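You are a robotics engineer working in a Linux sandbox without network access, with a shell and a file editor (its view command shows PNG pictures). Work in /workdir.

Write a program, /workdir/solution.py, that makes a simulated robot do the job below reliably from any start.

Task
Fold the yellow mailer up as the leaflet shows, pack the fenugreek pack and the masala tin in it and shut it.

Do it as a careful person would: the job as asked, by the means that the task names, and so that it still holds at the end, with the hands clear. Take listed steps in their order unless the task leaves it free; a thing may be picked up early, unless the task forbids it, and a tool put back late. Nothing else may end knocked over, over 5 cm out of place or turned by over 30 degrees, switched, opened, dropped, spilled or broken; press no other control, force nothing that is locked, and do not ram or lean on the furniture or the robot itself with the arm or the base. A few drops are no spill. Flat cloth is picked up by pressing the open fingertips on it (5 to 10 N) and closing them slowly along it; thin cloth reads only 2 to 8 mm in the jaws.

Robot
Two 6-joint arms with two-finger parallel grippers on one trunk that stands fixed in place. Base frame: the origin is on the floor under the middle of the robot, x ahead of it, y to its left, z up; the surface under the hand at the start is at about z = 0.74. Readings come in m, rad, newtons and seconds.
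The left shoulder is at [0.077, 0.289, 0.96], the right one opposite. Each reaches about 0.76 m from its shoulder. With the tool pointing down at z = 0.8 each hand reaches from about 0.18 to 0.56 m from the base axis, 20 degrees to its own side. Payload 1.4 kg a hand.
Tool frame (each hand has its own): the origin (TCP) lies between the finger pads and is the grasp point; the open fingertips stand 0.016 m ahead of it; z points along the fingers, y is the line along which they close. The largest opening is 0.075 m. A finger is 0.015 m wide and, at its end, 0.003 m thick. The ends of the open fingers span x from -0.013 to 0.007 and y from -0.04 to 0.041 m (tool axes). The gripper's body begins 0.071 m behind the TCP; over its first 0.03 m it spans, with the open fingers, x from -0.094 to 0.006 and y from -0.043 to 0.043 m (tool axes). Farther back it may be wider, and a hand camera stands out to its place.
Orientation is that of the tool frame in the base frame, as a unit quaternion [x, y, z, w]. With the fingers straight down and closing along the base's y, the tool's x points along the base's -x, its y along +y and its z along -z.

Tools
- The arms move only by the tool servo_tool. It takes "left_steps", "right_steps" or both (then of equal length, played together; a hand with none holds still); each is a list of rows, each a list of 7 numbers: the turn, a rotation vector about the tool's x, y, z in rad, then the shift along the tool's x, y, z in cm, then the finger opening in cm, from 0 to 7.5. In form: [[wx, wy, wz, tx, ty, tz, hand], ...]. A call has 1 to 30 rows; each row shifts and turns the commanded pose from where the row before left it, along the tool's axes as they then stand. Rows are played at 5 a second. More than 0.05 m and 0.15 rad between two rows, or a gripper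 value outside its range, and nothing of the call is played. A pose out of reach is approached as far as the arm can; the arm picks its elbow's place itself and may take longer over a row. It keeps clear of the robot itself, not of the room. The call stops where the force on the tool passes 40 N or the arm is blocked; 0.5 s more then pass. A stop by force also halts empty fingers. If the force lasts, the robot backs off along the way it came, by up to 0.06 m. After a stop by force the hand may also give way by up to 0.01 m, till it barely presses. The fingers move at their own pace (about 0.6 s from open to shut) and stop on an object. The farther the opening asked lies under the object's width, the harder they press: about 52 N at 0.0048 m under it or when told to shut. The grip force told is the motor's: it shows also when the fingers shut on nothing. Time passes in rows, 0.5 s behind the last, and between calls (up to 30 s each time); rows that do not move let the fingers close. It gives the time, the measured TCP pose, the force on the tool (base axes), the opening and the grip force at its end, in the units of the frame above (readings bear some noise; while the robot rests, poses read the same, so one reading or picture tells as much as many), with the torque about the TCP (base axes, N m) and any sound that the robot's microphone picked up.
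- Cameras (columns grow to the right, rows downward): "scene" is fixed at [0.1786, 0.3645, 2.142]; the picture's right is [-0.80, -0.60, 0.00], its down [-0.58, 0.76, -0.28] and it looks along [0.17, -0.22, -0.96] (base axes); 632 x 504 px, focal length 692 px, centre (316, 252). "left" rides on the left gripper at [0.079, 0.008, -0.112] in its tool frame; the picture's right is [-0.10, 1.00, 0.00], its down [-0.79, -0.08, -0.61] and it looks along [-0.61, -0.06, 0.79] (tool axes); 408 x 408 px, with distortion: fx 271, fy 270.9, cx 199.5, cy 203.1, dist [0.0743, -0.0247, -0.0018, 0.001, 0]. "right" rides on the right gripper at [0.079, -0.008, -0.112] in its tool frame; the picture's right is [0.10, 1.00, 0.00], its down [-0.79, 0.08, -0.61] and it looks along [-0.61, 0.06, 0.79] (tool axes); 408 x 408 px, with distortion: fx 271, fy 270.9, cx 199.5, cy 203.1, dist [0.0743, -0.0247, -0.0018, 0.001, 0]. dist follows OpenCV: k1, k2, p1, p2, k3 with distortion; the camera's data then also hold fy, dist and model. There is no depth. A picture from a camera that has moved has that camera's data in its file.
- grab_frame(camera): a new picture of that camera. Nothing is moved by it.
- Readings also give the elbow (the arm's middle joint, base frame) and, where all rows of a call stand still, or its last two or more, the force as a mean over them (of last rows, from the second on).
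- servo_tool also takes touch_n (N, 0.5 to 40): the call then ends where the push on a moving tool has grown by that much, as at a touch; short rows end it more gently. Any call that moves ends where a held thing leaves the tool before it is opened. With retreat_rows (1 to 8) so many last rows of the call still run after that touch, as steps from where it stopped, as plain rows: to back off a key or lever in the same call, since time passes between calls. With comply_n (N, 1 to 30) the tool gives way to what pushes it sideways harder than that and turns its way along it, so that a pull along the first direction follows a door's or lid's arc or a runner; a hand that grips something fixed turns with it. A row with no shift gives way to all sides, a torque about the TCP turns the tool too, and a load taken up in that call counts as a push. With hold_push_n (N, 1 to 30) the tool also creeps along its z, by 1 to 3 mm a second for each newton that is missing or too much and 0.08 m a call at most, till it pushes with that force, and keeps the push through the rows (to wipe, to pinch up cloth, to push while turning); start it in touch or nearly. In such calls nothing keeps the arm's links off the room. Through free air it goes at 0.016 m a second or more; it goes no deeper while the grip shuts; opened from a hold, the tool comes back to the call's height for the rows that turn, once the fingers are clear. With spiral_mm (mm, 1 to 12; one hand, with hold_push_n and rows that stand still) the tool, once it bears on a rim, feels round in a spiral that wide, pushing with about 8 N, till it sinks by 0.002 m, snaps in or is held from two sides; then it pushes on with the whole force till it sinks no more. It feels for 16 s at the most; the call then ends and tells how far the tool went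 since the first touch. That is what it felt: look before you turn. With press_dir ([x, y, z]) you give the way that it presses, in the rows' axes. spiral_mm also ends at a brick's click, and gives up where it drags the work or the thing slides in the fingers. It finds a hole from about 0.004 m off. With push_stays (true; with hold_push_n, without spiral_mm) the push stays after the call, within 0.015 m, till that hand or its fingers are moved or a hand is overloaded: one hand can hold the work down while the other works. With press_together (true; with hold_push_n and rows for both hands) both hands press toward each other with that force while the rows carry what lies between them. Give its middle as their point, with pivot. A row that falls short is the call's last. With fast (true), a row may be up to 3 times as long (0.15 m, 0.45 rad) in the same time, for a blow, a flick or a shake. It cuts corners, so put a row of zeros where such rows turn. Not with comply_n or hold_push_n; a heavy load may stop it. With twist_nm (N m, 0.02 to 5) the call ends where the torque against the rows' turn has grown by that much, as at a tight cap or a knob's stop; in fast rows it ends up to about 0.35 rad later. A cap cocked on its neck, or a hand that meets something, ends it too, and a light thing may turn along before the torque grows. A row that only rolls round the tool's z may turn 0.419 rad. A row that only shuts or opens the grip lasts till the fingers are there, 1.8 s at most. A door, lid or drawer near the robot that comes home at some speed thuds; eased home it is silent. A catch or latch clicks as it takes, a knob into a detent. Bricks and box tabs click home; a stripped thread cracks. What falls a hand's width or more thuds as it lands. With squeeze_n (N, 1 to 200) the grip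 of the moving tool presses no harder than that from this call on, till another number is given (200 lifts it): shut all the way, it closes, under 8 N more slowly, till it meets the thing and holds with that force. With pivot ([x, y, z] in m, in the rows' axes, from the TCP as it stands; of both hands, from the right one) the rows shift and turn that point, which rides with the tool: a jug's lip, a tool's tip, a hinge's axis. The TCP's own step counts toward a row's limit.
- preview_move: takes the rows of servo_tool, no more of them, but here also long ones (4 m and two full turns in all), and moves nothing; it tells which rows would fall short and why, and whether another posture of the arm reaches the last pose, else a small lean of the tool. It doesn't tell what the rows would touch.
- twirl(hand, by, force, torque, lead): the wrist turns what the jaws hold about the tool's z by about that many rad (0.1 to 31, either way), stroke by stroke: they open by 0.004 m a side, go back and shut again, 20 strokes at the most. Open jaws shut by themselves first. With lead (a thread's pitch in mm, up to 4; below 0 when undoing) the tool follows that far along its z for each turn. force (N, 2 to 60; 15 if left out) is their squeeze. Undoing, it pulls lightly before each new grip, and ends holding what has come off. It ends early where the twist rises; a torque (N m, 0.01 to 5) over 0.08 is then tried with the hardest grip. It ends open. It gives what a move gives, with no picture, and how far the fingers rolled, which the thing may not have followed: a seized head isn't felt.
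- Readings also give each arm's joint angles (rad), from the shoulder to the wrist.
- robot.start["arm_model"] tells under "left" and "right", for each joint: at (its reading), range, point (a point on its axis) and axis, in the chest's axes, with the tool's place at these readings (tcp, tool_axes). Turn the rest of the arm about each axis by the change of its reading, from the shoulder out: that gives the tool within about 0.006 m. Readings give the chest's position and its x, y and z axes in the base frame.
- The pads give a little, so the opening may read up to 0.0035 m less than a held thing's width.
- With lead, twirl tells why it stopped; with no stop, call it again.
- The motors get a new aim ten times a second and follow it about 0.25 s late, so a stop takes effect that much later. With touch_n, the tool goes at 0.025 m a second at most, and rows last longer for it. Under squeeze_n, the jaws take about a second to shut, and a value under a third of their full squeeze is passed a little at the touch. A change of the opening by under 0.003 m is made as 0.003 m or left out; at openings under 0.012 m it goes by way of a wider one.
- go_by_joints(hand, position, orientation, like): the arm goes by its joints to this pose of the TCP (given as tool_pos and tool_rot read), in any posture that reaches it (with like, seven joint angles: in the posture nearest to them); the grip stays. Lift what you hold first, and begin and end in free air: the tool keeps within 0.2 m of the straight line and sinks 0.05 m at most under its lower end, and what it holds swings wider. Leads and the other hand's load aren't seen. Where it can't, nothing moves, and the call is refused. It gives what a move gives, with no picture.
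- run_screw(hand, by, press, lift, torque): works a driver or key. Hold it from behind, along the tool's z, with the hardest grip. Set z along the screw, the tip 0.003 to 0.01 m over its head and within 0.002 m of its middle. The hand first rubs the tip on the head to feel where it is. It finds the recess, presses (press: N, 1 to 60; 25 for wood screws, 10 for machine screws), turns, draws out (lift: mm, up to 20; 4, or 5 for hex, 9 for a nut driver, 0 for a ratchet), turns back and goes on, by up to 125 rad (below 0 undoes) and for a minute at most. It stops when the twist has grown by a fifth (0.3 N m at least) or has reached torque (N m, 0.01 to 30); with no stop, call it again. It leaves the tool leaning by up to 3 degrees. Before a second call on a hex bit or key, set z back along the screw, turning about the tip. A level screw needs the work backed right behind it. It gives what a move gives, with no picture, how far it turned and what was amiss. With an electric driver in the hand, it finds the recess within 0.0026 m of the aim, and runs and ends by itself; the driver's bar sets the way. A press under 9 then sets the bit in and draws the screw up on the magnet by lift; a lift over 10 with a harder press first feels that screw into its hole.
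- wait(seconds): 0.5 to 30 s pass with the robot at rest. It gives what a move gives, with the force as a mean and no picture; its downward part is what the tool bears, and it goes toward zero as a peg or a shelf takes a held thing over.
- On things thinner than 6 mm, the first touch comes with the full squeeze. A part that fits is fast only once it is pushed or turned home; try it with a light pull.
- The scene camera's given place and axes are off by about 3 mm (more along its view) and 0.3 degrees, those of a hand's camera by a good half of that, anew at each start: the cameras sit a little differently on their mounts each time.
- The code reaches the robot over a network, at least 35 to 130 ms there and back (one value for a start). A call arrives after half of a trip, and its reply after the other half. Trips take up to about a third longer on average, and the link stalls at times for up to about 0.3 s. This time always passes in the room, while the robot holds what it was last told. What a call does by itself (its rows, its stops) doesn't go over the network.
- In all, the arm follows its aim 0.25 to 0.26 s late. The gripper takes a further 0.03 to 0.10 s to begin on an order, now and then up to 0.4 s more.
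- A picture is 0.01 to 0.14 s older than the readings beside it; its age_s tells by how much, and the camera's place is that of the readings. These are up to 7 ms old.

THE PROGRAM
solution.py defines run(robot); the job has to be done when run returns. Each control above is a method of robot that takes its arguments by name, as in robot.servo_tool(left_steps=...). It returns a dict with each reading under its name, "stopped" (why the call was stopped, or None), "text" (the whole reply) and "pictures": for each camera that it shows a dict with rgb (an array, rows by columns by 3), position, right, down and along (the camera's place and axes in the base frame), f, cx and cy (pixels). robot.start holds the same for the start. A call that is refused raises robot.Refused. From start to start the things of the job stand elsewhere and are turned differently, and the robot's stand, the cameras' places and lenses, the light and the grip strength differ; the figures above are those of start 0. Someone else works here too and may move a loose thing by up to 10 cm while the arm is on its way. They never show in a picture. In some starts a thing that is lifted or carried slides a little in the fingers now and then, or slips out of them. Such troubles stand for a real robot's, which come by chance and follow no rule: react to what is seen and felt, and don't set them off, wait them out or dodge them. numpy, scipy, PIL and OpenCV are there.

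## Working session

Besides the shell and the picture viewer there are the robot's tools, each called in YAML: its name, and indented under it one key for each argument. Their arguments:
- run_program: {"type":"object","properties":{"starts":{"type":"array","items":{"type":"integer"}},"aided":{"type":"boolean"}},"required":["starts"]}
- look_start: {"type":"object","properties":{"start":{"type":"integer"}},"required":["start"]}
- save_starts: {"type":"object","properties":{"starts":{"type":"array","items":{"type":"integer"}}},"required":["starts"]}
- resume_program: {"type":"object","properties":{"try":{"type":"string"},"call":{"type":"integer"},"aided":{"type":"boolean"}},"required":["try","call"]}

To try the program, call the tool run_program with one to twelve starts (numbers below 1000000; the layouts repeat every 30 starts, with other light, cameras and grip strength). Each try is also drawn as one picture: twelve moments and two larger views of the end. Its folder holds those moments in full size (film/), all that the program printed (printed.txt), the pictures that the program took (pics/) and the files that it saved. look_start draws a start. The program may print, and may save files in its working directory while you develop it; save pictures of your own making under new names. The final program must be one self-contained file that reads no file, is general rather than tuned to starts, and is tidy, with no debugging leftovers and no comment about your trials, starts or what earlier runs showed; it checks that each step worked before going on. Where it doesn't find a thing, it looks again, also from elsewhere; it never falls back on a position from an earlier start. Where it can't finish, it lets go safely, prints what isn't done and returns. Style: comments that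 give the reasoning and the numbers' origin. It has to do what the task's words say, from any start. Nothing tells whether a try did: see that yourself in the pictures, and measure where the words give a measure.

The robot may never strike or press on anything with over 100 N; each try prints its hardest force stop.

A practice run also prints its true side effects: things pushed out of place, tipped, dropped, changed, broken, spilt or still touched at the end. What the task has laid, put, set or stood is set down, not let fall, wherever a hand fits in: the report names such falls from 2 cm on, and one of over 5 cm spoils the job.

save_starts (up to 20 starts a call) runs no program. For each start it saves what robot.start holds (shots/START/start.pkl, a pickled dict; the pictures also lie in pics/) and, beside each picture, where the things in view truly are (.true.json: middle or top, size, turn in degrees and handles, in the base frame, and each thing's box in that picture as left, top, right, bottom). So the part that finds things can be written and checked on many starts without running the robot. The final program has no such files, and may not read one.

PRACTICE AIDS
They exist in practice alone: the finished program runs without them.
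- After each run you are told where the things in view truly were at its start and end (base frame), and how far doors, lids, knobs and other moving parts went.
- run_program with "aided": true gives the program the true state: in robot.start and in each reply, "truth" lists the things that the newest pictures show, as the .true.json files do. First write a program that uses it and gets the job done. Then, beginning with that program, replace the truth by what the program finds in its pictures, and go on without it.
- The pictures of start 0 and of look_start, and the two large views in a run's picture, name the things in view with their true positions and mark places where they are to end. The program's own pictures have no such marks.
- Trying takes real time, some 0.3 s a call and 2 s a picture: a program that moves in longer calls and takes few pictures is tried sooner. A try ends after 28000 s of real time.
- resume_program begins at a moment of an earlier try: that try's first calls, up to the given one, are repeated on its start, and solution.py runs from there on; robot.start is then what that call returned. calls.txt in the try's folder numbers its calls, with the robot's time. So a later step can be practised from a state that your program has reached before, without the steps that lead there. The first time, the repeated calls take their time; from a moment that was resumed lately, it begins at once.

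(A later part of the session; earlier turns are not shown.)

```bash
cd /workdir; cat src/e_job.py
```

```text
# ---------------------------------------------------------------- the job
SIDEWAYS = [(s * a, b) for s in (-1, 1) for a in (35, 45, 55, 65, 75) for b in (-20, -10, 0, 10, 20, 30)]
FLOOR_SPOTS = [(u, v, 0) for u in (-80, -40, 0, 40, 80) for v in (-30, 0, 25)]
WALL_SPOTS = [(s * u, v, (u - 165) / 100) for s in (-1, 1) for u in (165, 177, 190) for v in (-18, -8, 4)]
PLACES = np.array([(x, y, yaw) for x in (*range(270, 320, 10), *range(320, 490, 20)) for y in range(-80, 410, 40) for yaw in range(-135, -50, 10)], float)
LID_SPOTS = [(side + ' wing', (s * 130, 200), (s * 122, 200)) for side, s in SIGN.items()] + [('flap', (u, 265)) for u in (-68, 68)]
GENTLE = 9
HOME = np.array([400, 190, -113])


PERCHES = lattice((100, -520, 960), (460, 680, 1140), 60)


def aimed(eyes, target, roll):
    """Tool poses that put the camera at these places and the target into the free upper half of its picture."""
    along = unit(target - eyes)
    level = unit(np.cross(Z, along))
    axes = np.stack([np.cross(level, along), level, along], -1) @ spin(Z, np.radians(roll)) @ spin(Y, np.radians(17))
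    return frame(axes, eyes) @ shift((-79, 0, 112))


def sprung(angle):
    """Where a crease comes to rest that has been held at this angle for a few seconds."""
    return 0.66 * angle - 14


class Job(Sight):
    def perch(self, hand, boxes, far=400, watch=None, shun=None):
        """Send a hand to wait beside the box, with its camera on it, out of the scene camera's way and clear of the
        postures that the other arm is to take."""
        points = np.vstack([moved(box, cloud(self.angles)[::20]) for box in boxes])
        target, watch = moved(boxes[-1], (0, 45, 20)), points if watch is None else watch
        poses = np.vstack([aimed(PERCHES, target, roll) for roll in (-40, 0, 40, 140, 180, 220)])
        q, margin = hand.roughly(poses)
        good = (margin > 0.15) & (trunk_gap(poses) > 25)
        poses, q = poses[good], q[good]
        hull, links = moved(poses, HULL), bones(forward(hand.side, q)[1])
        near = cKDTree(points).query(hull[:, ::3])[0].min(-1)
        arm = np.concatenate([links[:, 3:], moved(poses, BLOCKS.mean(1)), poses[:, None, :3, 3]], 1) - self.eye
        aside = np.sqrt(np.maximum((arm ** 2).sum(-1)[..., None] - (arm @ unit(watch - self.eye).T) ** 2, 0)).min(1)
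        sight = moved(poses, (79, 0, -112)) - target
        cost = 12 * (aside < 65).mean(1) + abs(np.linalg.norm(sight, axis=1) - far) / 80 + abs(unit(sight)[:, 2] - 0.62) * 4 \
            + np.maximum(150 - near, 0) / 25 + joint_distance(q, hand.goal) / 600 \
            + np.maximum((poses[:, 1, 3] - target[1]) * SIGN[hand.side] + 100, 0) / 10 \
            + 99 * ((self.ground.above(hull).min(-1) < 30) | (hull[..., 2].min(-1) < TABLE + 60) | (links[..., 1].min(-1) < -560))
        best = np.argsort(cost)[:300]
        others = [self.hands[other(hand.side)].q, *([] if shun is None else shun)]
        gap = np.min([arms_gap(hand.side, q[best], one) for one in others], 0)
        best = best[(cost[best] + np.maximum(70 - gap, 0) / 5).argmin()]
        if joint_distance(q[best], hand.goal) > 30:
            self.travel(hand, poses[best], 75)

    def review(self):
        """Both hands aside, the one that lies on top first, and a look with all three cameras; from other distances if
        the pictures make no sense."""
        for far, least in ((400, 0.6), (520, 0.5), (330, 0.4), (450, 0.25)):
            for hand in sorted(self.hands.values(), key=lambda hand: -hand.pose()[2, 3]):
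                self.perch(hand, [self.box], far)
            if self.survey(least):
                return
        raise Trouble('the box is not to be made out')

    def stand_clear(self, far):
        """Both arms out of the scene camera's view of the whole table."""
        for hand in sorted(self.hands.values(), key=lambda hand: -abs(hand.pose()[1, 3])):
            self.perch(hand, [self.box], far, flat(lattice((230, -420), (700, 520), 60)) + TABLE * Z)

    def get_bearings(self):
        """Find the blank and what stands around it: roughly at first, then with both arms far out of the picture."""
        self.eye = camera_pose(self.robot.start['pictures']['scene'])[:3, 3]
        for far in (None, 560, 440, 660):
            if far:
                self.stand_clear(far)
            view = self.view('scene')
            score, place = find_blank(view)
            items = [spot for match, spot in (find_item(view, name) for name in ITEMS) if match > SURE]
            self.box = lying(*place)
            self.ground = Ground(view, self.box, items)
            if far and score > 0.5 and items:
                break
        if score < 0.3:
            raise Trouble('the mailer is nowhere to be seen')
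        # The leaflet's drawings have the card's colour.
        blank = Fit([view], place, {})
        self.clutter = cv2.dilate(np.uint8(view.card > 0) & (1 - cv2.dilate(blank.silhouette(0, blank.panels()), disc(8))), disc(1))
        self.review()

    def plan(self, work, hold=None, drags=2):
        """Choose hand and ways.  Where the box lies badly for all of them, it is first drawn to a better place."""
        for attempt in range(drags + 1):
            best = choose(self.hands, self.box, self.ground, work, hold)
            if attempt == drags or (best and best[0] > work.merit.max() + (hold.merit.max() - 1.3 if hold else 0) + 0.5):
                break
            haul = None
            with suppress(Trouble):
                haul = self.better_place(work, hold, best[0] + 0.45 if best else -9)
            if haul is None:
                break
            self.drag(*haul)
        if best is None:
            raise Trouble('no way to get at it')
        note('plan %.2f %s room %.0f' % (best[0], best[1], work.room[best[2]]), hold and self.tell(hold.poses[best[3], 0]), self.tell(work.poses[best[2], 1]))
        _, side, i, j = best
        first, poses = (other(side), hold.poses[j]) if hold else (side, work.poses[i])
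        idle, q = self.hands[other(first)], self.hands[first].roughly(self.box @ poses)[0]
        if arms_gap(first, q, idle.q).min() < (35 if hold else 50):
            self.perch(idle, [self.box], shun=q)
        return self.hands[side], i, j

    def better_place(self, work, hold, least):
        """(goal, hand, ways, index) of a haul to where the ways score better, or towards there; or None."""
        start, held = place_of(self.box), {**self.angles, FRONT: max(self.angle(FRONT), 80)}
        for gripped in (False,) if self.angle(FRONT) < 36 else (True, False):
            ways = pinch_ways(FRONT, [self.angles, held], held) if gripped else \
                hold_ways([self.angles] * 2, [(u, 95 * (self.angle('floor') > 8), abs(u) / 250) for u in (-50, 0, 50)])
            here = {side: ways.ranked(hand, self.box, self.ground, 0.08, 999) for side, hand in self.hands.items()}
            if any(here.values()):
                break
        # A fingertip pressed on the floor cannot turn the blank.
        places = PLACES if gripped else np.unique(PLACES * (1, 1, 0) + start * Z, axis=0)
        places = places[self.ground.bears(lying(*places.T), self.angles)]
        toll = sum(np.linalg.norm((places - to) * (1, 1, 3), axis=1) for to in (start, HOME)) / 500
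        hopes = np.array([[work.hope(hand, lying(*place), self.ground) for place in places] for hand in self.hands.values()]) - toll
        likely = [i for i in dict.fromkeys(np.argsort(-hopes).T.ravel()) if hopes[:, i].max() > -9]
        best, worth = None, -9
        for count, i in enumerate(likely[:30 if least > -9 else 150]):
            if best and count >= 30:
                break
            found = choose(self.hands, lying(*places[i]), self.ground, work, hold, 0.13)
            for share in (1, 0.7, 0.4) if found and found[0] > least else ():
                goal, value = start + (places[i] - start) * share, found[0] - toll[i] - 3 * (1 - share)
                if value > worth and abs(goal - start).max() > 8 and (carrier := self.carrier(ways, here, goal)):
                    best, worth = (goal, *carrier), value
        return best

    def carrier(self, ways, here, goal):
        """The best (hand, ways, index) that can draw the box from where it lies to a goal, or None."""
        found, heading = [], unit(moved(inverse(self.box), lying(*goal)[:3, 3]))
        for side, hand in self.hands.items() if self.ground.bears(lying(*goal), self.angles) else ():
            there = {i: (score, q) for score, i, q in ways.ranked(hand, lying(*goal), self.ground, 0.08, 999)}
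            # A pressed finger that points the way it goes digs in.
            found += [(score + there[i][0] - ways.press / 4 * max(ways.poses[i, 0, :3, 2] @ heading, 0), side, i)
                      for score, i, q in here[side] if i in there and abs(q - there[i][1]).max() < 2]
        return found and (self.hands[max(found)[1]], ways, max(found)[2])

    def drag(self, goal, hand, ways, i):
        """Draw the box over the table: by a wall that stands up, else by a fingertip pressed on its floor."""
        note('drag', place_of(self.box), goal)
        ends, poses = np.array([self.box, lying(*goal)]), ways.poses[i]
        pinned = len(poses) == 1
        self.perch(self.hands[other(hand.side)], ends, shun=hand.roughly(ends @ poses[-1])[0])
        self.brace(hand, ways, i, 12 if pinned else 0)
        steps = [inverse(self.box) @ lying(*p) for p in np.linspace(place_of(self.box), goal, 4)]
        force = 7 * unit(steps[-1][:3, 3]) - 12 * Z if pinned else NO_FORCE
        self.move(hand, [(step @ poses[-1], 0, force) for step in steps], step=16, swing=0.06)
        self.box = lying(*goal)
        self.unbrace(hand)
        self.review()

    def pinch(self, hand, near, held, force=NO_FORCE):
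        self.move(hand, [near], step=15, hold=1)
        self.move(hand, [(near, 16), (held, 0, force)], step=5, hold=4, squeeze_n=40)
        if hand.width < 1:
            raise Trouble('the jaws shut on nothing')

    def let_go(self, hand, pose, aside=0):
        """A wall that springs back against a finger would ride up with it, so the jaws can open more to the front."""
        pose = shift(-aside * Y) @ pose
        self.move(hand, [(pose, 26 + 1.8 * aside)] * 4 + [pose @ shift(-45 * Z)], hold=0)
        if self.rocks():
            self.withdraw(hand, pose @ shift(-45 * Z), 70 * Z)

    def brace(self, hand, ways, i, press=None):
        """Take hold of the box: one pose pins it to the table, several grip its front wall."""
        poses = self.holds[hand.side] = ways.poses[i]
        if len(poses) == 1:
            rise = max(61.5 - moved(poses[0], TIP)[1], 0) * np.tan(np.radians(min(self.angle('floor'), 50)))
            self.travel(hand, self.box @ shift((25 + rise) * Z) @ poses[0], ways.stages[0][1])
            self.loose.add('floor')
            self.move(hand, [shift(8 * Z) @ poses[0], poses[0]], step=12, hold=1)
            self.angles['floor'] *= rise == 0
            self.move(hand, [(poses[0], None, -part * (press or 16) * Z) for part in (0.3, 0.6, 1)])
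        else:
            self.travel(hand, self.box @ poses[0], 44)
            self.look(hand)
            self.loose.add(FRONT)
            self.pinch(hand, poses[1], poses[2], -(10 if press is None else press) * Z)

    def unbrace(self, hand):
        poses, pose = self.holds.pop(hand.side), self.at(hand)
        if len(poses) == 1:
            self.move(hand, [(pose, None, -8 * Z), pose, shift(20 * Z) @ pose], hold=0)
            if self.rocks():
                self.withdraw(hand, shift(20 * Z) @ pose, 60 * Z)
        else:
            self.let_go(hand, poses[2], 10)

    def engage(self, hand, down, press):
        """Press the open fingertips down and shut the jaws slowly.  Tells whether they hold the ear by two edges."""
        self.move(hand, [down, (down, None, -3 * Z)], hold=1)
        self.move(hand, [(down, None, -press * part * Z) for part in (0.5, 1)], hold=1)
        widths = np.arange(Bite.SPAN - 8, max(hand.width - 2, Bite.SPAN), 3)[::-1]
        self.move(hand, [(down, width, -press * Z) for width in widths], hold=2, squeeze_n=28)
        return hand.width > Bite.SPAN - 3.5

    def bite(self):
        tilts = {tilt: bite_ways(self.angles, tilt) for tilt in (62, 52, 42)}
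        self.plan(tilts[42])
        most = next((tilt for tilt in (62, 52) if (choose(self.hands, self.box, self.ground, tilts[tilt]) or [-9])[0] > 0.9), 42)
        hand, i, _ = self.plan(tilts[most], drags=0)
        bite = tilts[most].details[i]
        self.travel(hand, self.box @ bite.pose(0, 28), 75)
        self.loose.add(BACK)
        for tilt, press in ((-0.5, 18), (1.5, 22), (-2, 18), (0.5, 24)):
            self.look(hand)
            self.move(hand, [(bite.pose(tilt, 9), 75)], step=20)
            self.settle(hand)
            try:
                held = self.engage(hand, bite.pose(tilt), press)
            except Trouble as trouble:
                note(trouble)
                held = self.engage(hand, bite.pose(tilt), 13)
            note(' engaged', tilt, '%.1f' % hand.width)
            if held:
                with suppress(Slip):
                    self.move(hand, [(bite.pose(tilt), None, -15 * Z) for tilt in np.linspace(0, most, 7)[1:]], swing=0.045, hold=0, squeeze_n=28)
                note(' levered', most, '%.1f' % hand.width)
                if hand.width > Bite.SPAN - 5:
                    break
            # The inner finger may stick in the cut: the outer one, now on top of the card, levers it out.
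            self.move(hand, [(bite.pose(0), Bite.SPAN - 10, -6 * Z), (bite.pose(-9, 4), None, -10 * Z), bite.pose(-9, 8), (bite.pose(0, 28), 75)], hold=0)
        else:
            raise Trouble('the jaws got no hold')
        self.wait(2)
        back = bite.pose(most - 24)
        self.move(hand, [(back, None, -6 * Z)], swing=0.07, hold=0, squeeze_n=28)
        self.move(hand, [back, (back, hand.width + 4)], hold=2)
        self.move(hand, [back @ shift(-14 * Z), (bite.pose(most - 30, 45), 75)], hold=0)
        self.expect({BACK: sprung(most)})
        self.review()

    def fold(self, name, path, entry, holds, back, press=0):
        """Pinch a panel and carry it through these states, then part of the way back."""
        work = pinch_ways(name, path, entry)
        hold = holds and holds(path)
        hand, i, j = self.plan(work, hold)
        helper = self.hands[other(hand.side)]
        if hold:
            self.brace(helper, hold, j)
        self.travel(hand, self.box @ work.poses[i, 0], 44)
        self.look(hand)
        self.loose.add(name)
        self.pinch(hand, *work.poses[i, 1:3], -press * Z)
        parts = np.linspace(0, 1, 13)
        arc = [folded(between([entry] + path[1:], part))[INDEX[name]] @ work.details[i] for part in parts]
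        self.move(hand, [(pose, 0, -press * Z) for pose in arc[1:]], step=14)
        self.wait(4)
        arc = [pose for pose, part in zip(arc, parts) if part >= back][::-1]
        self.move(hand, [(pose, 0, -press / 2 * Z) for pose in arc])
< truncated lines 260-371 >
        self.move(hand, [roll.at(step)[:2] for step in np.arange(0, 2.1, 0.2)], step=12, hold=0, squeeze_n=200)
        clicks = self.clicks
        self.insist(hand, roll, 2, 8, 20, squeeze_n=35)
        with suppress(Slip):
            self.move(hand, [roll.at(step)[:2] for step in (8.25, 8.5, 8.75)] + [(roll.at(9)[0], 0)], hold=8, squeeze_n=28)
        end = roll.at(10)[0]
        for squeeze, press in ((20, 0), (12, 12), (30, 22)):
            if self.clicks == clicks:
                with suppress(Slip):
                    self.move(hand, [(end, 0, -press * Z)], hold=5, swing=0.04, squeeze_n=squeeze)
        self.move(hand, [(end, hand.width + 20)] * 4 + [end @ shift(-75 * Z)], hold=0, squeeze_n=200)
        self.expect(dict.fromkeys(roll.names, 90))
        top = upright(roll.heading, 0, roll.ahead, (SIGN[side] * 97.5, -10, 66))
        self.move(hand, [(shift(25 * Z) @ top, 0)] * 3 + [shift(15 * Z) @ top])
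        self.settle(hand)
        for press in (0, 8, 14, 20, 26):
            self.move(hand, [(top, 0, -press * Z)], step=8)
        self.move(hand, [top, shift(25 * Z) @ top], hold=0)
        self.unbrace(holder)
        self.review()

    def picks(self, hand, item, size):
        """For each grip, the tool pose with the least roll that takes the item where it lies, or None."""
        found, card = [], moved(self.box, cloud(self.angles))
        for lean, flip in GRIPS:
            poses = np.array([item @ side_grip(size, lean, roll, flip) for roll in (0, 5, -5, 10, -10)])
            stops = np.stack([poses, shift(60 * Z) @ poses], 1)
            good = (hand.roughly(stops)[1].min(1) > 0.12) & (trunk_gap(stops).min(1) > 15) \
                & (self.ground.above(moved(poses, CORNERS)).min(1) > 0) & (body_gap(moved(inverse(poses), card)).min(1) > 12)
            found.append(poses[good.argmax()] if good.any() else None)
        return found

    def find(self, name, foot):
        """Look for an item with every camera, and again with the arms elsewhere."""
        for far in (None, 560, 440, 660):
            if far:
                self.stand_clear(far)
            for camera in ('scene', *SIDES):
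                if (item := self.spot(name, camera, foot)) is not None:
                    return item
        raise Trouble(f'the {name} is nowhere to be seen')

    def close_in(self, hand, name, item, foot, grip):
        """Bring the open hand over an item till its own camera shows it there.  Gives the pose to take it in."""
        for _ in range(4):
            pose = self.picks(hand, item, ITEMS[name][0])[grip]
            if pose is None:
                raise Trouble(f'the {name} is out of reach')
            self.travel(hand, shift(60 * Z) @ pose, 75)
            item, before = self.spot(name, hand.side, foot), item
            if item is None:
                break
            item = item @ turn(Z, 180 * (item[:3, 0] @ before[:3, 0] < 0))
            if np.linalg.norm(item[:3, 3] - before[:3, 3]) < 25 and item[:3, 0] @ before[:3, 0] > cos(20):
                return item @ inverse(before) @ pose
        raise Trouble(f'the {name} is not where it was')

    def set_down(self, hand, pose, width):
        """Lower what the jaws hold till it rests (pose in the floor's frame), and let go."""
        self.settle(hand)
        self.move(hand, [shift(8 * Z) @ pose], step=12, hold=1, squeeze_n=GENTLE)
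        self.move(hand, [pose, (pose, None, -3 * Z)], step=4, squeeze_n=GENTLE)
        hand.load = hand.load[:0]
        self.move(hand, [(pose, width + 8)] * 3 + [shift(60 * Z) @ pose], hold=0, squeeze_n=200)

    def pack(self, name, rest, attempt):
        """An item lies on the board, unless it has been dropped or pushed off it."""
        size, foot = ITEMS[name][0], (BOARD, BOARD, 0)[attempt % 3]
        work, item = place_ways(self.angles, size, rest), self.find(name, foot)
        work.barred = {side: np.array([pose is None for pose in self.picks(hand, item, size)])[work.details]
                       for side, hand in self.hands.items()}
        hand, i, _ = self.plan(work)
        lean, flip = GRIPS[work.details[i]]
        pick = self.close_in(hand, name, item, foot, work.details[i])
        pose = inverse(self.box) @ pick
        self.move(hand, [shift(25 * Z) @ pose], step=20)
        self.settle(hand)
        self.move(hand, [pose], step=10)
        self.move(hand, [(pose, size[1] - 10)], hold=6, squeeze_n=GENTLE)
        note(' holds %.1f' % hand.width)
        if abs(hand.width - size[1]) > 6:
            self.move(hand, [(pose, 75)] * 3 + [shift(60 * Z) @ pose], hold=0, squeeze_n=200)
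            raise Trouble(f'the {name} is not in the jaws')
        hand.load = moved(inverse(side_grip(size, lean, 0, flip)), lattice((-size[0] / 2, -size[1] / 2, 0), (size[0] / 2, size[1] / 2, size[2]), 20))
        try:
            self.move(hand, [shift(60 * Z) @ pose], step=15, squeeze_n=GENTLE)
            self.travel(hand, self.box @ work.poses[i, 0], size[1] - 10, 0.6, GENTLE)
            self.look(hand)
            self.move(hand, [work.poses[i, 0]], squeeze_n=GENTLE)
            self.set_down(hand, work.poses[i, 2], size[1])
        except Trouble:
            if len(hand.load) and abs(hand.width - size[1]) < 6:
                self.travel(hand, shift(60 * Z) @ pick, size[1] - 10, 0.6, GENTLE)
                self.set_down(hand, inverse(self.box) @ pick, size[1])
            raise
        finally:
            hand.load = hand.load[:0]
        self.move(hand, [shift(15 * Z) @ work.poses[i, 0]])
        self.take_stock(self.view(hand.side))
        self.review()

    def work_off(self, *steps):
        """Steps are (what, due, act, tries).  The first that is due is done, till the pictures show none due.  One that
        has just failed waits for the others, which may get the box into a better place."""
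        tried, failed = dict.fromkeys([step[0] for step in steps], 0), set()
        while due := [step for step in steps if step[1]()]:
            left = [step for step in due if tried[step[0]] < step[3]]
            if not left:
                raise Trouble(due[0][0])
            what, _, act, _ = min(left, key=lambda step: step[0] in failed)
            note('--', what, tried[what])
            tried[what] += 1
            try:
                self.attempt(what, act, tried[what] - 1)
                failed.clear()
            except Trouble as trouble:
                note('TROUBLE', trouble)
                failed.add(what)
                self.back_off()

    def attempt(self, what, act, count):
        act(count)

    def back_off(self):
        """Both hands let go and draw back along their fingers."""
        for hand in sorted(self.hands.values(), key=lambda hand: hand.side in self.holds):
            if np.linalg.norm(self.at(hand)[:2, 3]) < 290:
                pose, opening = self.at(hand), 0 if hand.width < 1 else min(75, hand.width + 20)
                with suppress(Trouble):
                    self.move(hand, [pose] * 2 + [(pose, opening)] * 3 + [pose @ shift(-45 * Z)], hold=0, squeeze_n=200)
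        self.holds.clear()
        self.review()

    def tip(self, to):
        """The two halves of the blank balance each other about the back wall's crease, so a light touch lays either
        one down.  With the lid down the front wall is up in the air, where the jaws can get at it."""
        spots = [(BACK, (u, 108)) for u in (-70, 0, 70)] + [('lid', (u, 160)) for u in (-60, 60)] if to else \
            [('floor', (u, -20)) for u in (-70, 0, 70)]
        self.push([{'floor': to}], spots, None, (BACK, 'lid', 'floor'), -10)

    def front_fold(self, to, tilt, skew):
        """(path, entry) for the front wall, from the floor tipped so far.  The jaws come in from above, askew to the
        wall, and in shutting turn it about their tips, which presses the floor some of the way down."""
        slope = tilt + self.angle(FRONT)
        steep = max(slope, min(slope + skew, 80))
        floor = np.degrees(np.arcsin(np.clip(sin(tilt) - 51 / 123 * (sin(steep) - sin(slope)), 0, 1)))
        states = [{'floor': tilt}, {'floor': 0, FRONT: 88}, {'floor': 0, FRONT: to}, {'floor': floor, FRONT: steep - floor}]
        *path, entry = [{**self.angles, **state} for state in states]
        return path, entry

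    def best_fold(self):
        """(angle, skew) for folding the front wall of the tipped blank where it lies now, or None.  The card slips out of
        jaws that are more askew than its angle of friction, some 35 degrees; but steep jaws need the least room."""
        for skew in (24, 32, 40):
            for to, least in ((140, 1.2), (120, 1.2), (100, 0.9)):
                with suppress(Trouble):
                    best = choose(self.hands, self.box, self.ground, pinch_ways(FRONT, *self.front_fold(to, self.angle(BACK), skew)))
                    if best and best[0] > least:
                        return to, skew

    def lift_front(self):
        """Close to the robot there is no room for the hand, unless the lid is raised so that the blank tips farther."""
        fold, tipped = self.best_fold(), self.angle('floor') > 8
        if not fold and self.angle(BACK) < 38:
            return self.tip(0) if tipped else self.lift_lid(85, FLOOR_SPOTS + WALL_SPOTS)
        if not tipped:
            return self.tip(self.angle(BACK))
        self.raise_front(*fold or (100, 36))

    def raise_front(self, to, skew=36):
        self.fold(FRONT, *self.front_fold(to, self.angle('floor'), skew), None, 0.5, 8)

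    def lift_lid(self, to, holds):
        """The lid's own crease gives elastically under the push, by 16 degrees in the end."""
        self.push([{BACK: (self.angle(BACK) + to) / 2, 'lid': 8}, {BACK: to, 'lid': 16}], LID_SPOTS, pins(holds, 64),
                  (BACK, 'lid'), 0.45 * to, [(0, 0), (0, -20), (0, -40)], SIDEWAYS)

    def crease_back(self):
        self.push([{BACK: 150}], [(BACK, (u, 112)) for u in (-82, 82)], pins(WALL_SPOTS, 64), (BACK, 'lid', 'left back ear', 'right back ear'),
                  60, [(0, 0), (0, -20), (0, -40)], SIDEWAYS, 22)

    def raise_walls(self):
        angle = self.angle
        self.work_off(('back wall not lifted', lambda: angle(BACK) < 15 and angle(FRONT) < 36, lambda _: self.bite(), 8),
                      ('front wall not lifted', lambda: angle(BACK) >= 15 and angle(FRONT) < 36, lambda _: self.lift_front(), 10))
        self.work_off(('front wall not up', lambda: angle(FRONT) < 74, lambda attempt: self.raise_front(140 - attempt % 3 * 5), 6),
                      ('lid in the way', lambda: angle(FRONT) < 74 and angle(BACK) < 38, lambda _: self.lift_lid(85, WALL_SPOTS), 2))
        self.work_off(('lid not lifted', lambda: angle(BACK) < 64, lambda _: self.lift_lid(136, WALL_SPOTS), 5))
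        with suppress(Trouble):
            self.work_off(('back wall not up', lambda: angle(BACK) < 83, lambda _: self.crease_back(), 2))

    def fold_ears(self):
        def fold_in(side, wall):
            name = f'{side} {wall.split()[0]} ear'
            return f'{name} not in', lambda: self.angle(name) < 74, lambda attempt: self.ear(side, wall, 5 * attempt), 4

        self.work_off(*(fold_in(side, wall) for side in SIDES for wall in (FRONT, BACK)))

    def lock_sides(self):
        def lift(side):
            return f'{side} wall not lifted', lambda: self.angle(side + ' outer wall') < 25, lambda _: self.raise_side(side), 3

        def lock(side):
            return f'{side} wall not locked', lambda: not self.locked(side), lambda _: self.roll(side), 4

        self.work_off(lift(RIGHT), lift(LEFT))
        self.work_off(lock(RIGHT), lock(LEFT))

    def fill(self):
        self.work_off((PACK + ' not packed', lambda: PACK not in self.packed, lambda attempt: self.pack(PACK, HALF, attempt), 6))
        self.work_off((TIN + ' not packed', lambda: TIN not in self.packed, lambda attempt: self.pack(TIN, HALF + 18, attempt), 6))

    def wing(self, side, to):
        s, name, lid = SIGN[side], side + ' wing', self.angle('lid')
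        start = self.angle(name)
        changes = [{name: start + (to - start) * part, 'lid': lid + give} for part, give in ((.25, 8), (.5, 3), (.75, -4), (1, -9))]
        self.push(changes, [(name, (s * 139, 184), (s * 134, 184))], grip_ways, (), 60, [(-30 * s, -25), (-50 * s, -20), (-45 * s, -45)])

    def bend_flap(self):
        path = [{**self.angles, **change} for change in ({}, {'flap': 50, 'lid': -12}, {'flap': 100, 'lid': -10})]
        self.fold('flap', path, path[0], grip_ways, 0.55)

    def close(self):
        angle = self.angle

        def is_open():
            return angle(BACK, 'lid') < 172

        def wing_out(side):
            return is_open() and angle(side + ' wing') < 80

        def flap_out():
            return is_open() and (angle('flap') < 35 or angle('lid') > 9)

        def fold_in(side):
            return f'{side} wing not folded', lambda: wing_out(side), lambda attempt: self.wing(side, min(157 + 3 * attempt, 163)), 5

        for _ in range(4):
            self.work_off(fold_in(RIGHT), fold_in(LEFT))
            with suppress(Trouble):
                self.work_off(('flap not bent', flap_out, lambda _: self.bend_flap(), 2))
            with suppress(Trouble):
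                return self.work_off(('lid not shut', is_open, lambda _: self.shut(), 1))
        raise Trouble('lid not shut')

    def shut(self):
        """Jaws astride the ridge squeeze the flap past the right angle and keep it so, till its end is inside the
        front wall.  Springing back against that wall, it holds the lid shut."""
        lid, flap, level = self.angle('lid'), self.angle('flap'), 180 - self.angle(BACK)
        keys = [(lid, flap, -44 * cos(flap) - 8, 12, 44, 8), (lid, max(flap, 90), 0, 8, 44, 0), (lid, max(flap, 112), 20, 2, 45, 0),
                (lid, 139, 37, 0, 46, 0), (45, 139, 37, 0, 46, 0), (70, 136, 36, 0, 44, 0), (76, 104, 30, 0, 20, 0),
                (83, 95, 26, 0, 6, 12), (level, 90, 24, 0, -3, 18)]
        work = astride_ways(keys, self.angles)
        hand, i, _ = self.plan(work)
        way = work.details[i]
        self.travel(hand, self.box @ work.poses[i, 0], way.at(0)[1])
        self.look(hand)
        self.loose |= {'lid', 'flap', 'left wing', 'right wing'}
        self.move(hand, [way.at(0)[:2]], step=15)
        self.settle(hand)
        self.insist(hand, way, 0, 3, 12, squeeze_n=30)
        for key in np.arange(3, 8, 0.5):
            with suppress(Slip):
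                self.move(hand, [(*way.at(key + more)[:2], -min(key + more - 3, 1) * 2 * Z) for more in (0.125, 0.25, 0.375, 0.5)], step=10, hold=0, squeeze_n=30)
        end = way.at(8)[0]
        for press in (8, 14, 20):
            self.move(hand, [(end, None, -press * Z)], hold=4)
        self.wait(5)
        self.move(hand, [end, shift(15 * Z) @ end], step=4)
        self.move(hand, [shift(110 * Z) @ end], step=15)
        self.expect({'lid': level, 'flap': 89})
        self.review()
```

```bash
cd /workdir; sed -n 258,372p src/e_job.py; cat dev/x_main.py dev/z_run.py dev/x.py; cat mk.sh v.sh
```

```text
        arc = [pose for pose, part in zip(arc, parts) if part >= back][::-1]
        self.move(hand, [(pose, 0, -press / 2 * Z) for pose in arc])
        self.let_go(hand, arc[-1], 10 * (name == FRONT))
        self.expect({name: sprung(path[-1][name])})
        self.angles['floor'] *= self.angle(BACK) < 28
        if hold:
            self.unbrace(helper)
        self.review()

    def shove(self, hand, work, i, path, spring, force=0):
        """Push the card along a path and follow it back as far as it springs.  The force, which the arm would not
        give by itself, grows from a fourth on the way to the whole at the end."""
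        self.travel(hand, self.box @ work.poses[i, 0], 0)
        self.look(hand)
        self.move(hand, [work.poses[i, 1]], step=15, hold=0)
        name = max(NAMES, key=lambda name: abs(path[-1][name] - path[0][name]))
        span = abs(path[-1][name] - path[0][name])
        self.loose |= {name, work.details[i][0][0]}
        parts = np.linspace(0, 1, int(span / 8) + 2)
        arc = [pushing(path, *work.details[i], part) for part in parts]
        normals = [folded(between(path, part))[INDEX[work.details[i][0][0]], :3, 2] for part in parts]
        self.move(hand, [(pose, 0, force * min(part, 0.25) * normal) for pose, part, normal in zip(arc, parts, normals)], step=14)
        self.move(hand, [(arc[-1], 0, force * part * unit(normals[-1] - 0.3 * Z)) for part in np.minimum(np.arange(0.25, 2, 0.1), 1)])
        back = [pose for pose, part in zip(arc, parts) if (1 - part) * span < spring + 15][::-1]
        self.move(hand, back + [back[-1] @ shift(-45 * Z)], hold=0)

    def push(self, changes, spots, holds, touching=(), spring=65, sways=((0, 0),), leans=LEANS, force=0):
        path = [{**self.angles, **({'floor': 0} if holds else {}), **change} for change in [{}] + changes]
        work, hold = push_ways(path, spots, touching, sways, leans), holds and holds([self.angles] + path if self.angle('floor') else path)
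        hand, i, j = self.plan(work, hold)
        holder = self.hands[other(hand.side)]
        if hold:
            self.brace(holder, hold, j)
        self.shove(hand, work, i, path, spring, force)
        name, to = next(iter(changes[-1].items()))
        self.expect({name: to if name == 'floor' else max(sprung(to), self.angles[name])})
        if hold:
            self.unbrace(holder)
        self.review()

    def ear(self, side, wall, inward):
        s, name, up = SIGN[side], f'{side} {wall.split()[0]} ear', self.angles[wall]
        start = self.angles.get(name, 0)
        changes = [{name: start + (142 - start) * part, wall: up + give} for part, give in ((.25, 4), (.5, 1), (.75, -4), (1, -8))]
        if wall == FRONT:
            spots, sways = [(name, (s * (143 - inward), -84), (s * (138 - inward), -84))], [(0, 0), (-25 * s, 0)]
        else:
            spots, sways = [(name, (s * (145 - inward), 98), (s * (142 - inward), 98))], [(-30 * s, -25), (-50 * s, -20)]
        self.push(changes, spots, pins(FLOOR_SPOTS + [(-s * 125, v, 0.5) for v in (-20, 10)]), (), 60, sways)

    def beside(self, hand, ways):
        """The best way for a hand while the other one stays where it is."""
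        for _, i, q in ways.ranked(hand, self.box, self.ground, 0.08):
            if arms_gap(hand.side, q, self.hands[other(hand.side)].q).min() > 15:
                return i
        raise Trouble('no way past the other arm')

    def raise_side(self, side):
        """The box is lifted by its front wall, so that a fingertip gets under the flat side wall and can push it up."""
        work = roll_ways(Roll.RAISE, side, {**self.angles, FRONT: 81})
        hold = grip_ways([self.angles] + [stage[0] for stage in work.stages[2:]], 81)
        hand, i, j = self.plan(work, hold)
        holder, roll = self.hands[other(hand.side)], work.details[i]
        self.brace(holder, hold, j)
        self.angles[FRONT] = 81
        self.travel(hand, self.box @ work.poses[i, 0], 0)
        self.look(hand)
        self.loose.update(roll.names[:2])
        grip = inverse(self.box) @ holder.placed(holder.goal)[0]
        if roll.flat:
            self.move(holder, [shift(34 * Z) @ grip], step=8, hold=0)
            self.move(hand, [work.poses[i, 0] @ shift(35 * Z)], step=15, hold=1)
            self.settle(hand)
            self.move(hand, [work.poses[i, 1]], step=10)
            self.move(holder, [grip, (grip, None, -10 * Z)], step=6, hold=0)
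        self.move(hand, [roll.at(step)[:2] for step in np.linspace(0, 3, 13)], step=14)
        self.wait(2)
        back = [roll.at(step)[0] for step in np.linspace(3, 1, 5)]
        self.move(hand, back + [back[-1] @ shift(-45 * Z)], hold=0)
        self.expect({roll.names[0]: sprung(92)})
        self.unbrace(holder)
        self.review()

    def nudge(self, hand, change, *choices):
        """A light push on the lid while the other hand holds the box; choices: lists of spots, the better first."""
        path = [dict(self.angles), {**self.angles, **change}]
        for spots in choices:
            with suppress(Trouble):
                ways = push_ways(path, spots, (BACK, 'lid'), leans=SIDEWAYS + LEANS[::2])
                i = self.beside(hand, ways)
                break
        else:
            raise Trouble('no way to nudge the lid')
        note('nudge', ways.details[i][0], self.tell(ways.poses[i, 1]))
        self.shove(hand, ways, i, path, 20)

    def roll(self, side):
        wing, second = side + ' wing', self.locked(other(side))
        lid = {BACK: 88, 'lid': 4, wing: 2} if second else {BACK: 88, 'lid': max(self.angle('lid'), 9), wing: self.angle(wing) + 4}
        work = roll_ways(Roll.OVER, side, {**self.angles, FRONT: 87, **lid})
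        hold = grip_ways([self.angles] + [stage[0] for stage in work.stages[2:]])
        hand, i, j = self.plan(work, hold)
        holder, roll = self.hands[other(hand.side)], work.details[i]
        self.brace(holder, hold, j)
        self.angles[FRONT] = 87
        if second:
            self.nudge(hand, {'lid': -8, wing: -18}, [(wing, (SIGN[side] * 134, v)) for v in (195, 210)])
            self.expect({'lid': 2, wing: 0})
        elif self.angle(BACK) < 80:
            self.nudge(hand, {BACK: 94}, LID_SPOTS[2:], LID_SPOTS)
            self.expect({BACK: 84})
        self.travel(hand, self.box @ work.poses[i, 0], 0)
        self.look(hand)
        self.loose.update(roll.names)
        self.move(hand, [roll.at(step)[:2] for step in np.arange(0, 2.1, 0.2)], step=12, hold=0, squeeze_n=200)
DRY={'back wall not lifted':{BACK:26},'front wall not lifted':{},'front wall not up':{},'lid not lifted':{},'lid in the way':{},
 'back wall not up':{BACK:88,'lid':2,'left back ear':-13,'right back ear':-13},'left front ear not in':{'left front ear':78,FRONT:70},'right front ear not in':{'right front ear':78},
 'left back ear not in':{'left back ear':82,BACK:76},'right back ear not in':{'right back ear':84,BACK:75},
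 'right wall not lifted':{'right outer wall':50,FRONT:83},'left wall not lifted':{'left outer wall':50},
 'right wall not locked':{'right outer wall':90,'right wall top':90,'right inner wall':90,'right front ear':90,'right back ear':90},
 'left wall not locked':{BACK:89,FRONT:89,'left outer wall':90,'left wall top':90,'left inner wall':90,'left front ear':90,'left back ear':90},
 PACK+' not packed':{},TIN+' not packed':{},'lid not shut':{},'flap not bent':{'flap':48,'lid':1},'left wing not folded':{'left wing':88},'right wing not folded':{'right wing':88},'flap not folded':{'flap':104,'lid':27}}
def attempt(g,what,act,i):
    g.loud=g.verbose or 'locked' in what or 'shut' in what
    act(i)
    if getattr(g,'dry',0): g.packed|={what[:-11]}; g.angles.update(DRY[what]); g.robot.ang.update(g.angles)
def wrap(name,f):
    old=getattr(Job,name)
    def new(g,*a):
        note('--',name,*[round(x) for x in a if not isinstance(x,list)]); old(g,*a)
        if getattr(g,'dry',0): g.angles.update(f(*a)); g.angles['floor']=g.angle(BACK)*(g.angle('floor')>0)*(name=='tip' or g.angle(BACK)<35); g.robot.ang.update(g.angles)
    setattr(Job,name,new)
wrap('tip',lambda to:{'floor':to}); wrap('raise_front',lambda to,k=0:{'floor':26,FRONT:.66*to-11}); wrap('lift_lid',lambda to,h:{'floor':0,BACK:.66*to-14})
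Job.attempt=attempt; Job.verbose=False
def main(g):
    g.loud=False
    if g.robot.start['t']>100: return resumed(g)
    g.get_bearings()
    if getattr(g,'dry',0): g.box=lying(*find_blank(View(g.robot.start['pictures']['scene'],[Hand(h,g.robot.start) for h in SIDES]))[1])
    g.raise_walls()
    if os.environ.get('W'): return
    g.fold_ears(); g.lock_sides(); g.fill(); g.close(); note('DONE')
def run(robot):
    g=Job(Spy(robot))
    try: main(g)
    except Trouble as e: note('TROUBLE',e); g.keep()
    except Exception: note('CRASH',__import__('traceback').format_exc())
    finally: pickle.dump((robot.start,LOG),open('log.pkl','wb'))
exec(open('/workdir/dev/x_main.py').read())
def resumed(g):
    g.load(81,655,0); g.verbose=True; g.close()
cd /workdir; cat src/a_*.py src/b_*.py src/c_*.py src/d_*.py dev/d_aid.py src/e_*.py dev/z_run.py dev/x.py > solution.py; python3 dev/dry.py "$@" 2>&1 | grep -v '^ *[~^]' | tail -n ${N:-14}
# v.sh run pattern starts... : condensed logs
r=$1; shift; for s in "$@"; do echo "#### $s"; grep -vE "settle|look|^plan|item seen" runs/${r}_start$s/out.txt | sed -E "s/\(the readings are.*//; s/; the commanded pose.*//; s/stopped in row [0-9]+ \((left|right) hand\): //; s/the force on the tool passed its limit at/LIMIT/" | grep -vE "${G:-^zzz}" | cut -c1-${W:-130} | head -${H:-60}; done
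```

```bash
cd /workdir; cat src/c_motion.py
```

```text
# ---------------------------------------------------------------- moving the arms
FRICTION = np.array([7, 21, 16, 12, 15, 14]) / 1000
SWEEP = np.array([350, 350, 300, 200, 170, 90])
NO_FORCE = np.zeros(3)


def joint_distance(a, b):
    return np.linalg.norm((a - b) * SWEEP, axis=-1)


class Hand:
    """One arm.  goal: the joint angles it should rest at; aim: those it is told, which lie beyond the goal by the
    joints' friction and by the give that makes the wanted force."""

    def __init__(self, side, reading):
        self.side, self.opening = side, reading[side + '_gripper_width'] * 1000
        self.fault, self.doubt = np.zeros(9), np.diag(np.square([1.2, 1.2, 1.2, 2.5, 2.5, 2.5, 6, 6, 1.5]))
        self.twist, self.offset = np.eye(3), np.zeros(3)
        self.seat, self.seats, self.load, self.sighted = np.zeros(3), [], np.zeros((0, 3)), False
        self.read(reading)
        self.restart()

    def read(self, reading):
        self.q = joints_of(self.side, reading)
        self.width = reading[self.side + '_gripper_width'] * 1000
        self.force = np.array(reading[self.side + '_ft_force'])
        self.read_pose = frame(Rotation.from_quat(reading[self.side + '_tool_rot']).as_matrix(),
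                               np.array(reading[self.side + '_tool_pos']) * 1000)

    def restart(self):
        self.aim, self.goal, self.give = self.q, self.q, np.zeros(6)

    def placed(self, q):
        """Where the tool and the links truly are at these readings."""
        pose, points = forward(self.side, q + np.radians(self.fault[:6]))
        return frame(self.twist @ pose[..., :3, :3], pose[..., :3, 3] + self.fault[6:] + self.offset), points + self.fault[6:]

    def pose(self):
        return self.placed(self.q)[0]

    def roughly(self, pose):
        q = backward(self.side, shift(-self.fault[6:]) @ pose)[0] - np.radians(self.fault[:6])
        return q, np.minimum(q - LOW, HIGH - q).min(-1)

    def joints_for(self, pose):
        return self.roughly(frame(self.twist.T @ pose[:3, :3], pose[:3, 3] - self.offset))

    def effects(self):
        """How the tool turns (degrees) and shifts (mm) with each fault."""
        axes, anchors = hinges(self.side, self.q)
        return np.block([[axes.T, np.zeros((3, 3))], [np.radians(np.cross(axes, self.pose()[:3, 3] - anchors)).T, np.eye(3)]])

    def spread(self):
        return self.effects() @ self.doubt @ self.effects().T + np.diag(np.square([0.5] * 3 + [2] * 3))

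    def learn(self, error, left):
        """A picture has shown the tool off by this error, but for the covariance left.  What the faults can explain
        of it holds everywhere; the rest holds around here."""
        pose, spread, self.sighted = self.pose(), self.spread(), True
        gain = self.doubt @ self.effects().T @ np.linalg.inv(spread)
        self.fault = self.fault + gain @ error
        self.doubt = self.doubt - gain @ (spread - left) @ gain.T + np.diag(np.square([0.04] * 6 + [0.2] * 3))
        now = self.pose()
        self.twist = from_rotvec(np.radians(error[:3])) @ pose[:3, :3] @ now[:3, :3].T @ self.twist
        self.offset = self.offset + pose[:3, 3] + error[3:] - now[:3, 3]

    def track(self, stops, point, step, swing):
        """(joints, opening, give) row by row; the tool's point goes straight from stop to stop."""
        pose, opening, give, out = self.placed(self.goal)[0], self.opening, self.give, []
        for target, wanted, force in stops:
            wanted = opening if wanted is None else wanted
            a, b = moved(pose, point), moved(target, point)
            rotvec = to_rotvec(pose[:3, :3].T @ target[:3, :3])
            low = moved(target, finger_points(wanted))[:, 2].min() < TABLE + 15
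            count = int(np.ceil(max(np.linalg.norm(b - a) / step, np.linalg.norm(rotvec) / swing,
                                    low * (a - b)[2] / 8, 1)))
            for part in np.arange(1, count + 1) / count:
                q, margin = self.joints_for(frame(pose[:3, :3] @ from_rotvec(rotvec * part), a + (b - a) * part)
                                            @ shift(-np.asarray(point)))
                if margin < -0.02:
                    raise Trouble(f'the {self.side} arm does not reach there')
                share = min(1, 14 / (softness(self.side, q) * np.linalg.norm(force) + 1e-6))
                out.append((q, opening + (wanted - opening) * part,
                            give * (1 - part) + levers(self.side, q, point) @ force * share / STIFFNESS * part))
            pose, opening, give = target, wanted, out[-1][2]
        return out

    def rows(self, track):
        """A joint that moves is led by its friction; the lead builds up within the first few mrad."""
        rows = []
        for q, opening, give in track:
            lead = self.aim - self.goal - self.give
            lead = np.clip(lead + 8 * (q + give - self.goal - self.give),
                           np.minimum(lead, -FRICTION), np.maximum(lead, FRICTION))
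            self.goal, self.give, self.opening = q, give, opening
            rows += self.rows_to(q + give + lead)
        return rows

    def rows_to(self, aim):
        aim = np.clip(aim, LOW + 0.004, HIGH - 0.004)
        start, end = forward(self.side, self.aim)[0], forward(self.side, aim)[0]
        rotvec, way = to_rotvec(start[:3, :3].T @ end[:3, :3]), end[:3, 3] - start[:3, 3]
        count = int(np.ceil(max(np.linalg.norm(way) / 49, np.linalg.norm(rotvec) / 0.148, 1)))
        self.aim = aim
        return [[*map(float, rotvec / count), *map(float, way @ start[:3, :3] @ from_rotvec(rotvec * i / count) / count / 10),
                 float(np.clip(self.opening / 10, 0, 7.5))] for i in range(count)]


class Rig:
    """Both arms, and what is known of the things around them."""

    def __init__(self, robot):
        self.robot = robot
        self.hands = {side: Hand(side, robot.start) for side in SIDES}
        self.box, self.angles, self.loose = np.eye(4), dict.fromkeys(NAMES, 0), set()
        self.ground, self.eye, self.holds, self.clicks = None, None, {}, 0
        self.random = np.random.default_rng(0)

    def heard(self, reply):
        self.clicks += reply['text'].count('click')
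        for hand in self.hands.values():
            hand.read(reply)

    def play(self, hand, rows, hold=2, **options):
        rows = rows + [[0.] * 6 + [float(np.clip(hand.opening / 10, 0, 7.5))]] * hold
        for i in range(0, len(rows), 30):
            try:
                reply = self.robot.servo_tool(**{hand.side + '_steps': rows[i:i + 30]}, **options)
            except self.robot.Refused as refusal:
                self.start_afresh(hand)
                hand.restart()
                raise Trouble(f'the {hand.side} arm refused: {refusal}') from refusal
            self.heard(reply)
            if reply['stopped'] or 'out of reach' in reply['text']:
                if reply['stopped']:
                    self.resume(self.hands[other(hand.side)])
                else:
                    self.start_afresh(hand)
                hand.restart()
                why = reply['stopped'] or 'out of reach'
                raise (Slip if 'left the tool' in why else Trouble)(f'the {hand.side} arm was stopped: {why}')

    def resume(self, hand):
        """A stop makes the robot drop its aim for the resting arm too."""
        aim, hand.aim = hand.aim, hand.q
        if hand.side in self.holds:
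            self.heard(self.robot.servo_tool(**{hand.side + '_steps': hand.rows_to(aim)}))
        else:
            hand.restart()

    def start_afresh(self, hand):
        """After a row has fallen short, only a move to a given pose tells where the arm is being sent."""
        try:
            self.heard(self.robot.go_by_joints(
                hand=hand.side, position=list(hand.read_pose[:3, 3] / 1000 + 0.004 * Z),
                orientation=list(Rotation.from_matrix(hand.read_pose[:3, :3]).as_quat())))
        except self.robot.Refused:
            pass

    def move(self, hand, stops, point=TIP, step=30, swing=0.09, hold=2, **options):
        """stops: poses in the floor's frame, or (pose, opening), or (pose, opening, force in the floor's axes)."""
        stops = [(*stop, NO_FORCE)[:3] if isinstance(stop, tuple) else (stop, None, NO_FORCE) for stop in stops]
        stops = [(self.box @ pose, opening, self.box[:3, :3] @ force) for pose, opening, force in stops]
        self.play(hand, hand.rows(hand.track(stops, point, step, swing)), hold, **options)

    def wait(self, seconds):
        for part in np.diff(np.linspace(0, seconds, int(np.ceil(seconds / 30)) + 1)):
            self.heard(self.robot.wait(seconds=float(part)))

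    def at(self, hand):
        return inverse(self.box) @ hand.pose()

    def settle(self, hand, within=1.5, point=TIP):
        """Take up what the joints lack of their goal; one that has to turn back first crosses its friction."""
        way = np.sign(hand.aim - hand.goal - hand.give)
        for _ in range(4):
            lack = hand.goal - hand.q
            if np.linalg.norm(lack @ levers(hand.side, hand.q, point)) * 1000 < within:
                return
            lack *= abs(lack) > 0.0012
            back = (lack != 0) & (np.sign(lack) != way)
            way = np.where(lack != 0, np.sign(lack), way)
            self.play(hand, hand.rows_to(hand.aim + lack + back * way * FRICTION * 1.1), 1)

    def shortfall(self, hand):
        """The further force (floor's axes) that it would take to bring the fingertips to their goal."""
        arms = levers(hand.side, hand.q, TIP)
        return np.linalg.solve(arms.T @ (arms / STIFFNESS[:, None]), (hand.goal - hand.q) @ arms) @ self.box[:3, :3]

    def insist(self, hand, way, first, last, most, **options):
        """Follow a way from one of its keys to another, half a key at a time, each time adding most of the force that
        was lacking.  That force turns with the card that is pushed."""
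        push = NO_FORCE
        for step in np.arange(first, last, 0.5):
            stops = [way.at(step + more) for more in (0.125, 0.25, 0.375, 0.5)]
            with suppress(Slip):
                self.move(hand, [(pose, opening, axes @ push) for pose, opening, axes, _ in stops], step=12, hold=0, **options)
            push = push + 0.6 * self.shortfall(hand) @ stops[-1][2]
            push *= most / max(np.linalg.norm(push), most)

    def rocks(self):
        """With the back wall only a little bent, the blank may rock onto its lid or its floor whenever it is let go."""
        return bool(self.loose) and 8 < self.angles['back wall'] < 45

    def withdraw(self, hand, pose, way):
        """As far from a pose along a way (floor's axes) as the arm goes."""
        ends = shift(np.outer(np.linspace(0, 1, 9), way)) @ pose
        free = (hand.roughly(self.box @ ends)[1] > 0.03) & (trunk_gap(self.box @ ends) > 3)
        self.move(hand, [ends[max(np.argmin(np.r_[True, free[1:], False]) - 1, 0)]], hold=0)

    def room(self, hand, q, things, openings):
        """Clearance (mm) of an arm in these postures from things (a tree of points), table, trunk and the other arm."""
        pose, points = hand.placed(q)
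        local = moved(inverse(pose), things.data).astype(np.float32)
        hull = moved(pose, np.vstack([CORNERS, finger_points(openings.max()), hand.load]))
        lowest = np.minimum(hull[..., 2] - TABLE, self.ground.above(hull)).min(-1)
        links, load = things.query(bones(points)[:, 6:])[0].min(-1), things.query(moved(pose, hand.load))[0].min(-1, initial=99)
        return np.minimum.reduce([np.minimum(body_gap(local), finger_gap(local, openings[:, None])).min(-1), lowest, load - 5,
                                  links - LINK, trunk_gap(pose) + 5, np.minimum(q - LOW, HIGH - q).min(-1) * 300,
                                  arms_gap(hand.side, q, self.hands[other(hand.side)].q)])

    def route(self, hand, end, opening):
        """Straight legs in joint space to a posture.  Trees of legs grow from both ends till they meet, first toward
        postures that back off from the ends, then at random.  The room asked for grows from what there is at the
        ends to 20 mm, or to less where no such way turns up."""
        tilts = (0, self.angles['back wall']) if self.rocks() else (self.angles['floor'],)
        things = moved(self.box, np.vstack([cloud({**self.angles, 'floor': tilt}) for tilt in tilts]))
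        things = cKDTree(np.vstack([things[things[:, 2] > TABLE + 4], (0, 0, 0)]))
        ends = np.array([hand.goal, end])
        least = np.r_[[self.room(hand, q[None], things, np.array([width]))[0] for q, width in zip(ends, (hand.opening, opening))]]

        def advance(a, b, wanted):
            """The free postures on the leg from a to b, and whether they are all of it."""
            q = np.linspace(a, b, int(joint_distance(a, b) / 20) + 2)[1:]
            far = joint_distance(q[:, None], ends)
            asked = np.minimum(wanted, (np.minimum(least * wanted / 28, least - 4) + wanted / 200 * far).min(-1))
            widths = np.interp(far[:, 0] / (far.sum(1) + 1e-6), (0.3, 0.7), (hand.opening, opening))
            for first in range(0, len(q), 8):
                some = slice(first, first + 8)
                tight = self.room(hand, q[some], things, widths[some]) < asked[some]
                if tight.any():
                    return list(q[:max(first + tight.argmax() - 1, 0)]), False
            return list(q), True

        def grow(tree, target, wanted):
            way = min(tree, key=lambda way: joint_distance(way[-1], target))
            more, there = advance(way[-1], target, wanted)
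            tree += [way + more] * bool(more)
            return way + more, there

        def shortened(way, wanted):
            legs, at = [], 0
            while at < len(way) - 1:
                at = next((i for i in range(len(way) - 1, at + 1, -2) if advance(way[at], way[i], wanted)[1]), at + 1)
                legs.append(way[at])
            return legs

        poses, trees = forward(hand.side, ends)[0], [[[q]] for q in ends]
        vias = backward(hand.side, np.concatenate([poses] + [backed for far in (50, 110) for backed in
                                                             (poses @ shift(-far * Z), shift(far * Z) @ poses)]))[0]
        for i in range(1200):
            wanted, side = (20, 12, 7, 7)[i // 300], i % 2
            via = vias[i] if i < len(vias) else ends[0] + (end - ends[0]) * self.random.random() + self.random.normal(0, 60 + i % 300, 6) / SWEEP
            way = grow(trees[side], via, wanted)[0]
            rest, there = grow(trees[1 - side], way[-1], wanted)
            if there:
                return shortened((way + rest[-2::-1])[::1 - 2 * side], wanted)
        raise Trouble(f'no free way for the {hand.side} arm')

    def travel(self, hand, pose, opening, pace=1.0, squeeze=200, tries=2):
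        """Through free air to a pose in the base frame; the jaws change midway."""
        hand.twist, hand.offset = np.eye(3), np.zeros(3)
        end, margin = hand.joints_for(pose)
        if margin < 0:
            raise Trouble(f'the {hand.side} arm does not reach there')
        track, start = [], hand.goal
        for via in self.route(hand, end, opening):
            poses = forward(hand.side, np.linspace(start, via, 9))[0]
            count = max(np.linalg.norm(np.diff(poses[:, :3, 3], axis=0), axis=1).sum() / 42,
                        np.linalg.norm(np.diff(poses[:, :3, :3], axis=0), axis=(1, 2)).sum() / 0.18) / pace
            track += [*np.linspace(start, via, int(count) + 2)[1:], via]
            start = via
        widths = np.interp(np.linspace(0, 1, len(track)), (0.3, 0.7), (hand.opening, opening))
        try:
            self.play(hand, hand.rows([(q, w, np.zeros(6)) for q, w in zip(track, widths)]), 1, squeeze_n=squeeze)
        except Trouble as trouble:
            if not tries or 'out of reach' not in str(trouble):
                raise
            self.travel(hand, pose, opening, pace / 2, squeeze, tries - 1)
        if tries and joint_distance(hand.q, hand.goal) > 30:
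            note('desync', joint_distance(hand.q, hand.goal))
            hand.restart()
            self.travel(hand, pose, opening, pace, squeeze, tries - 1)
```

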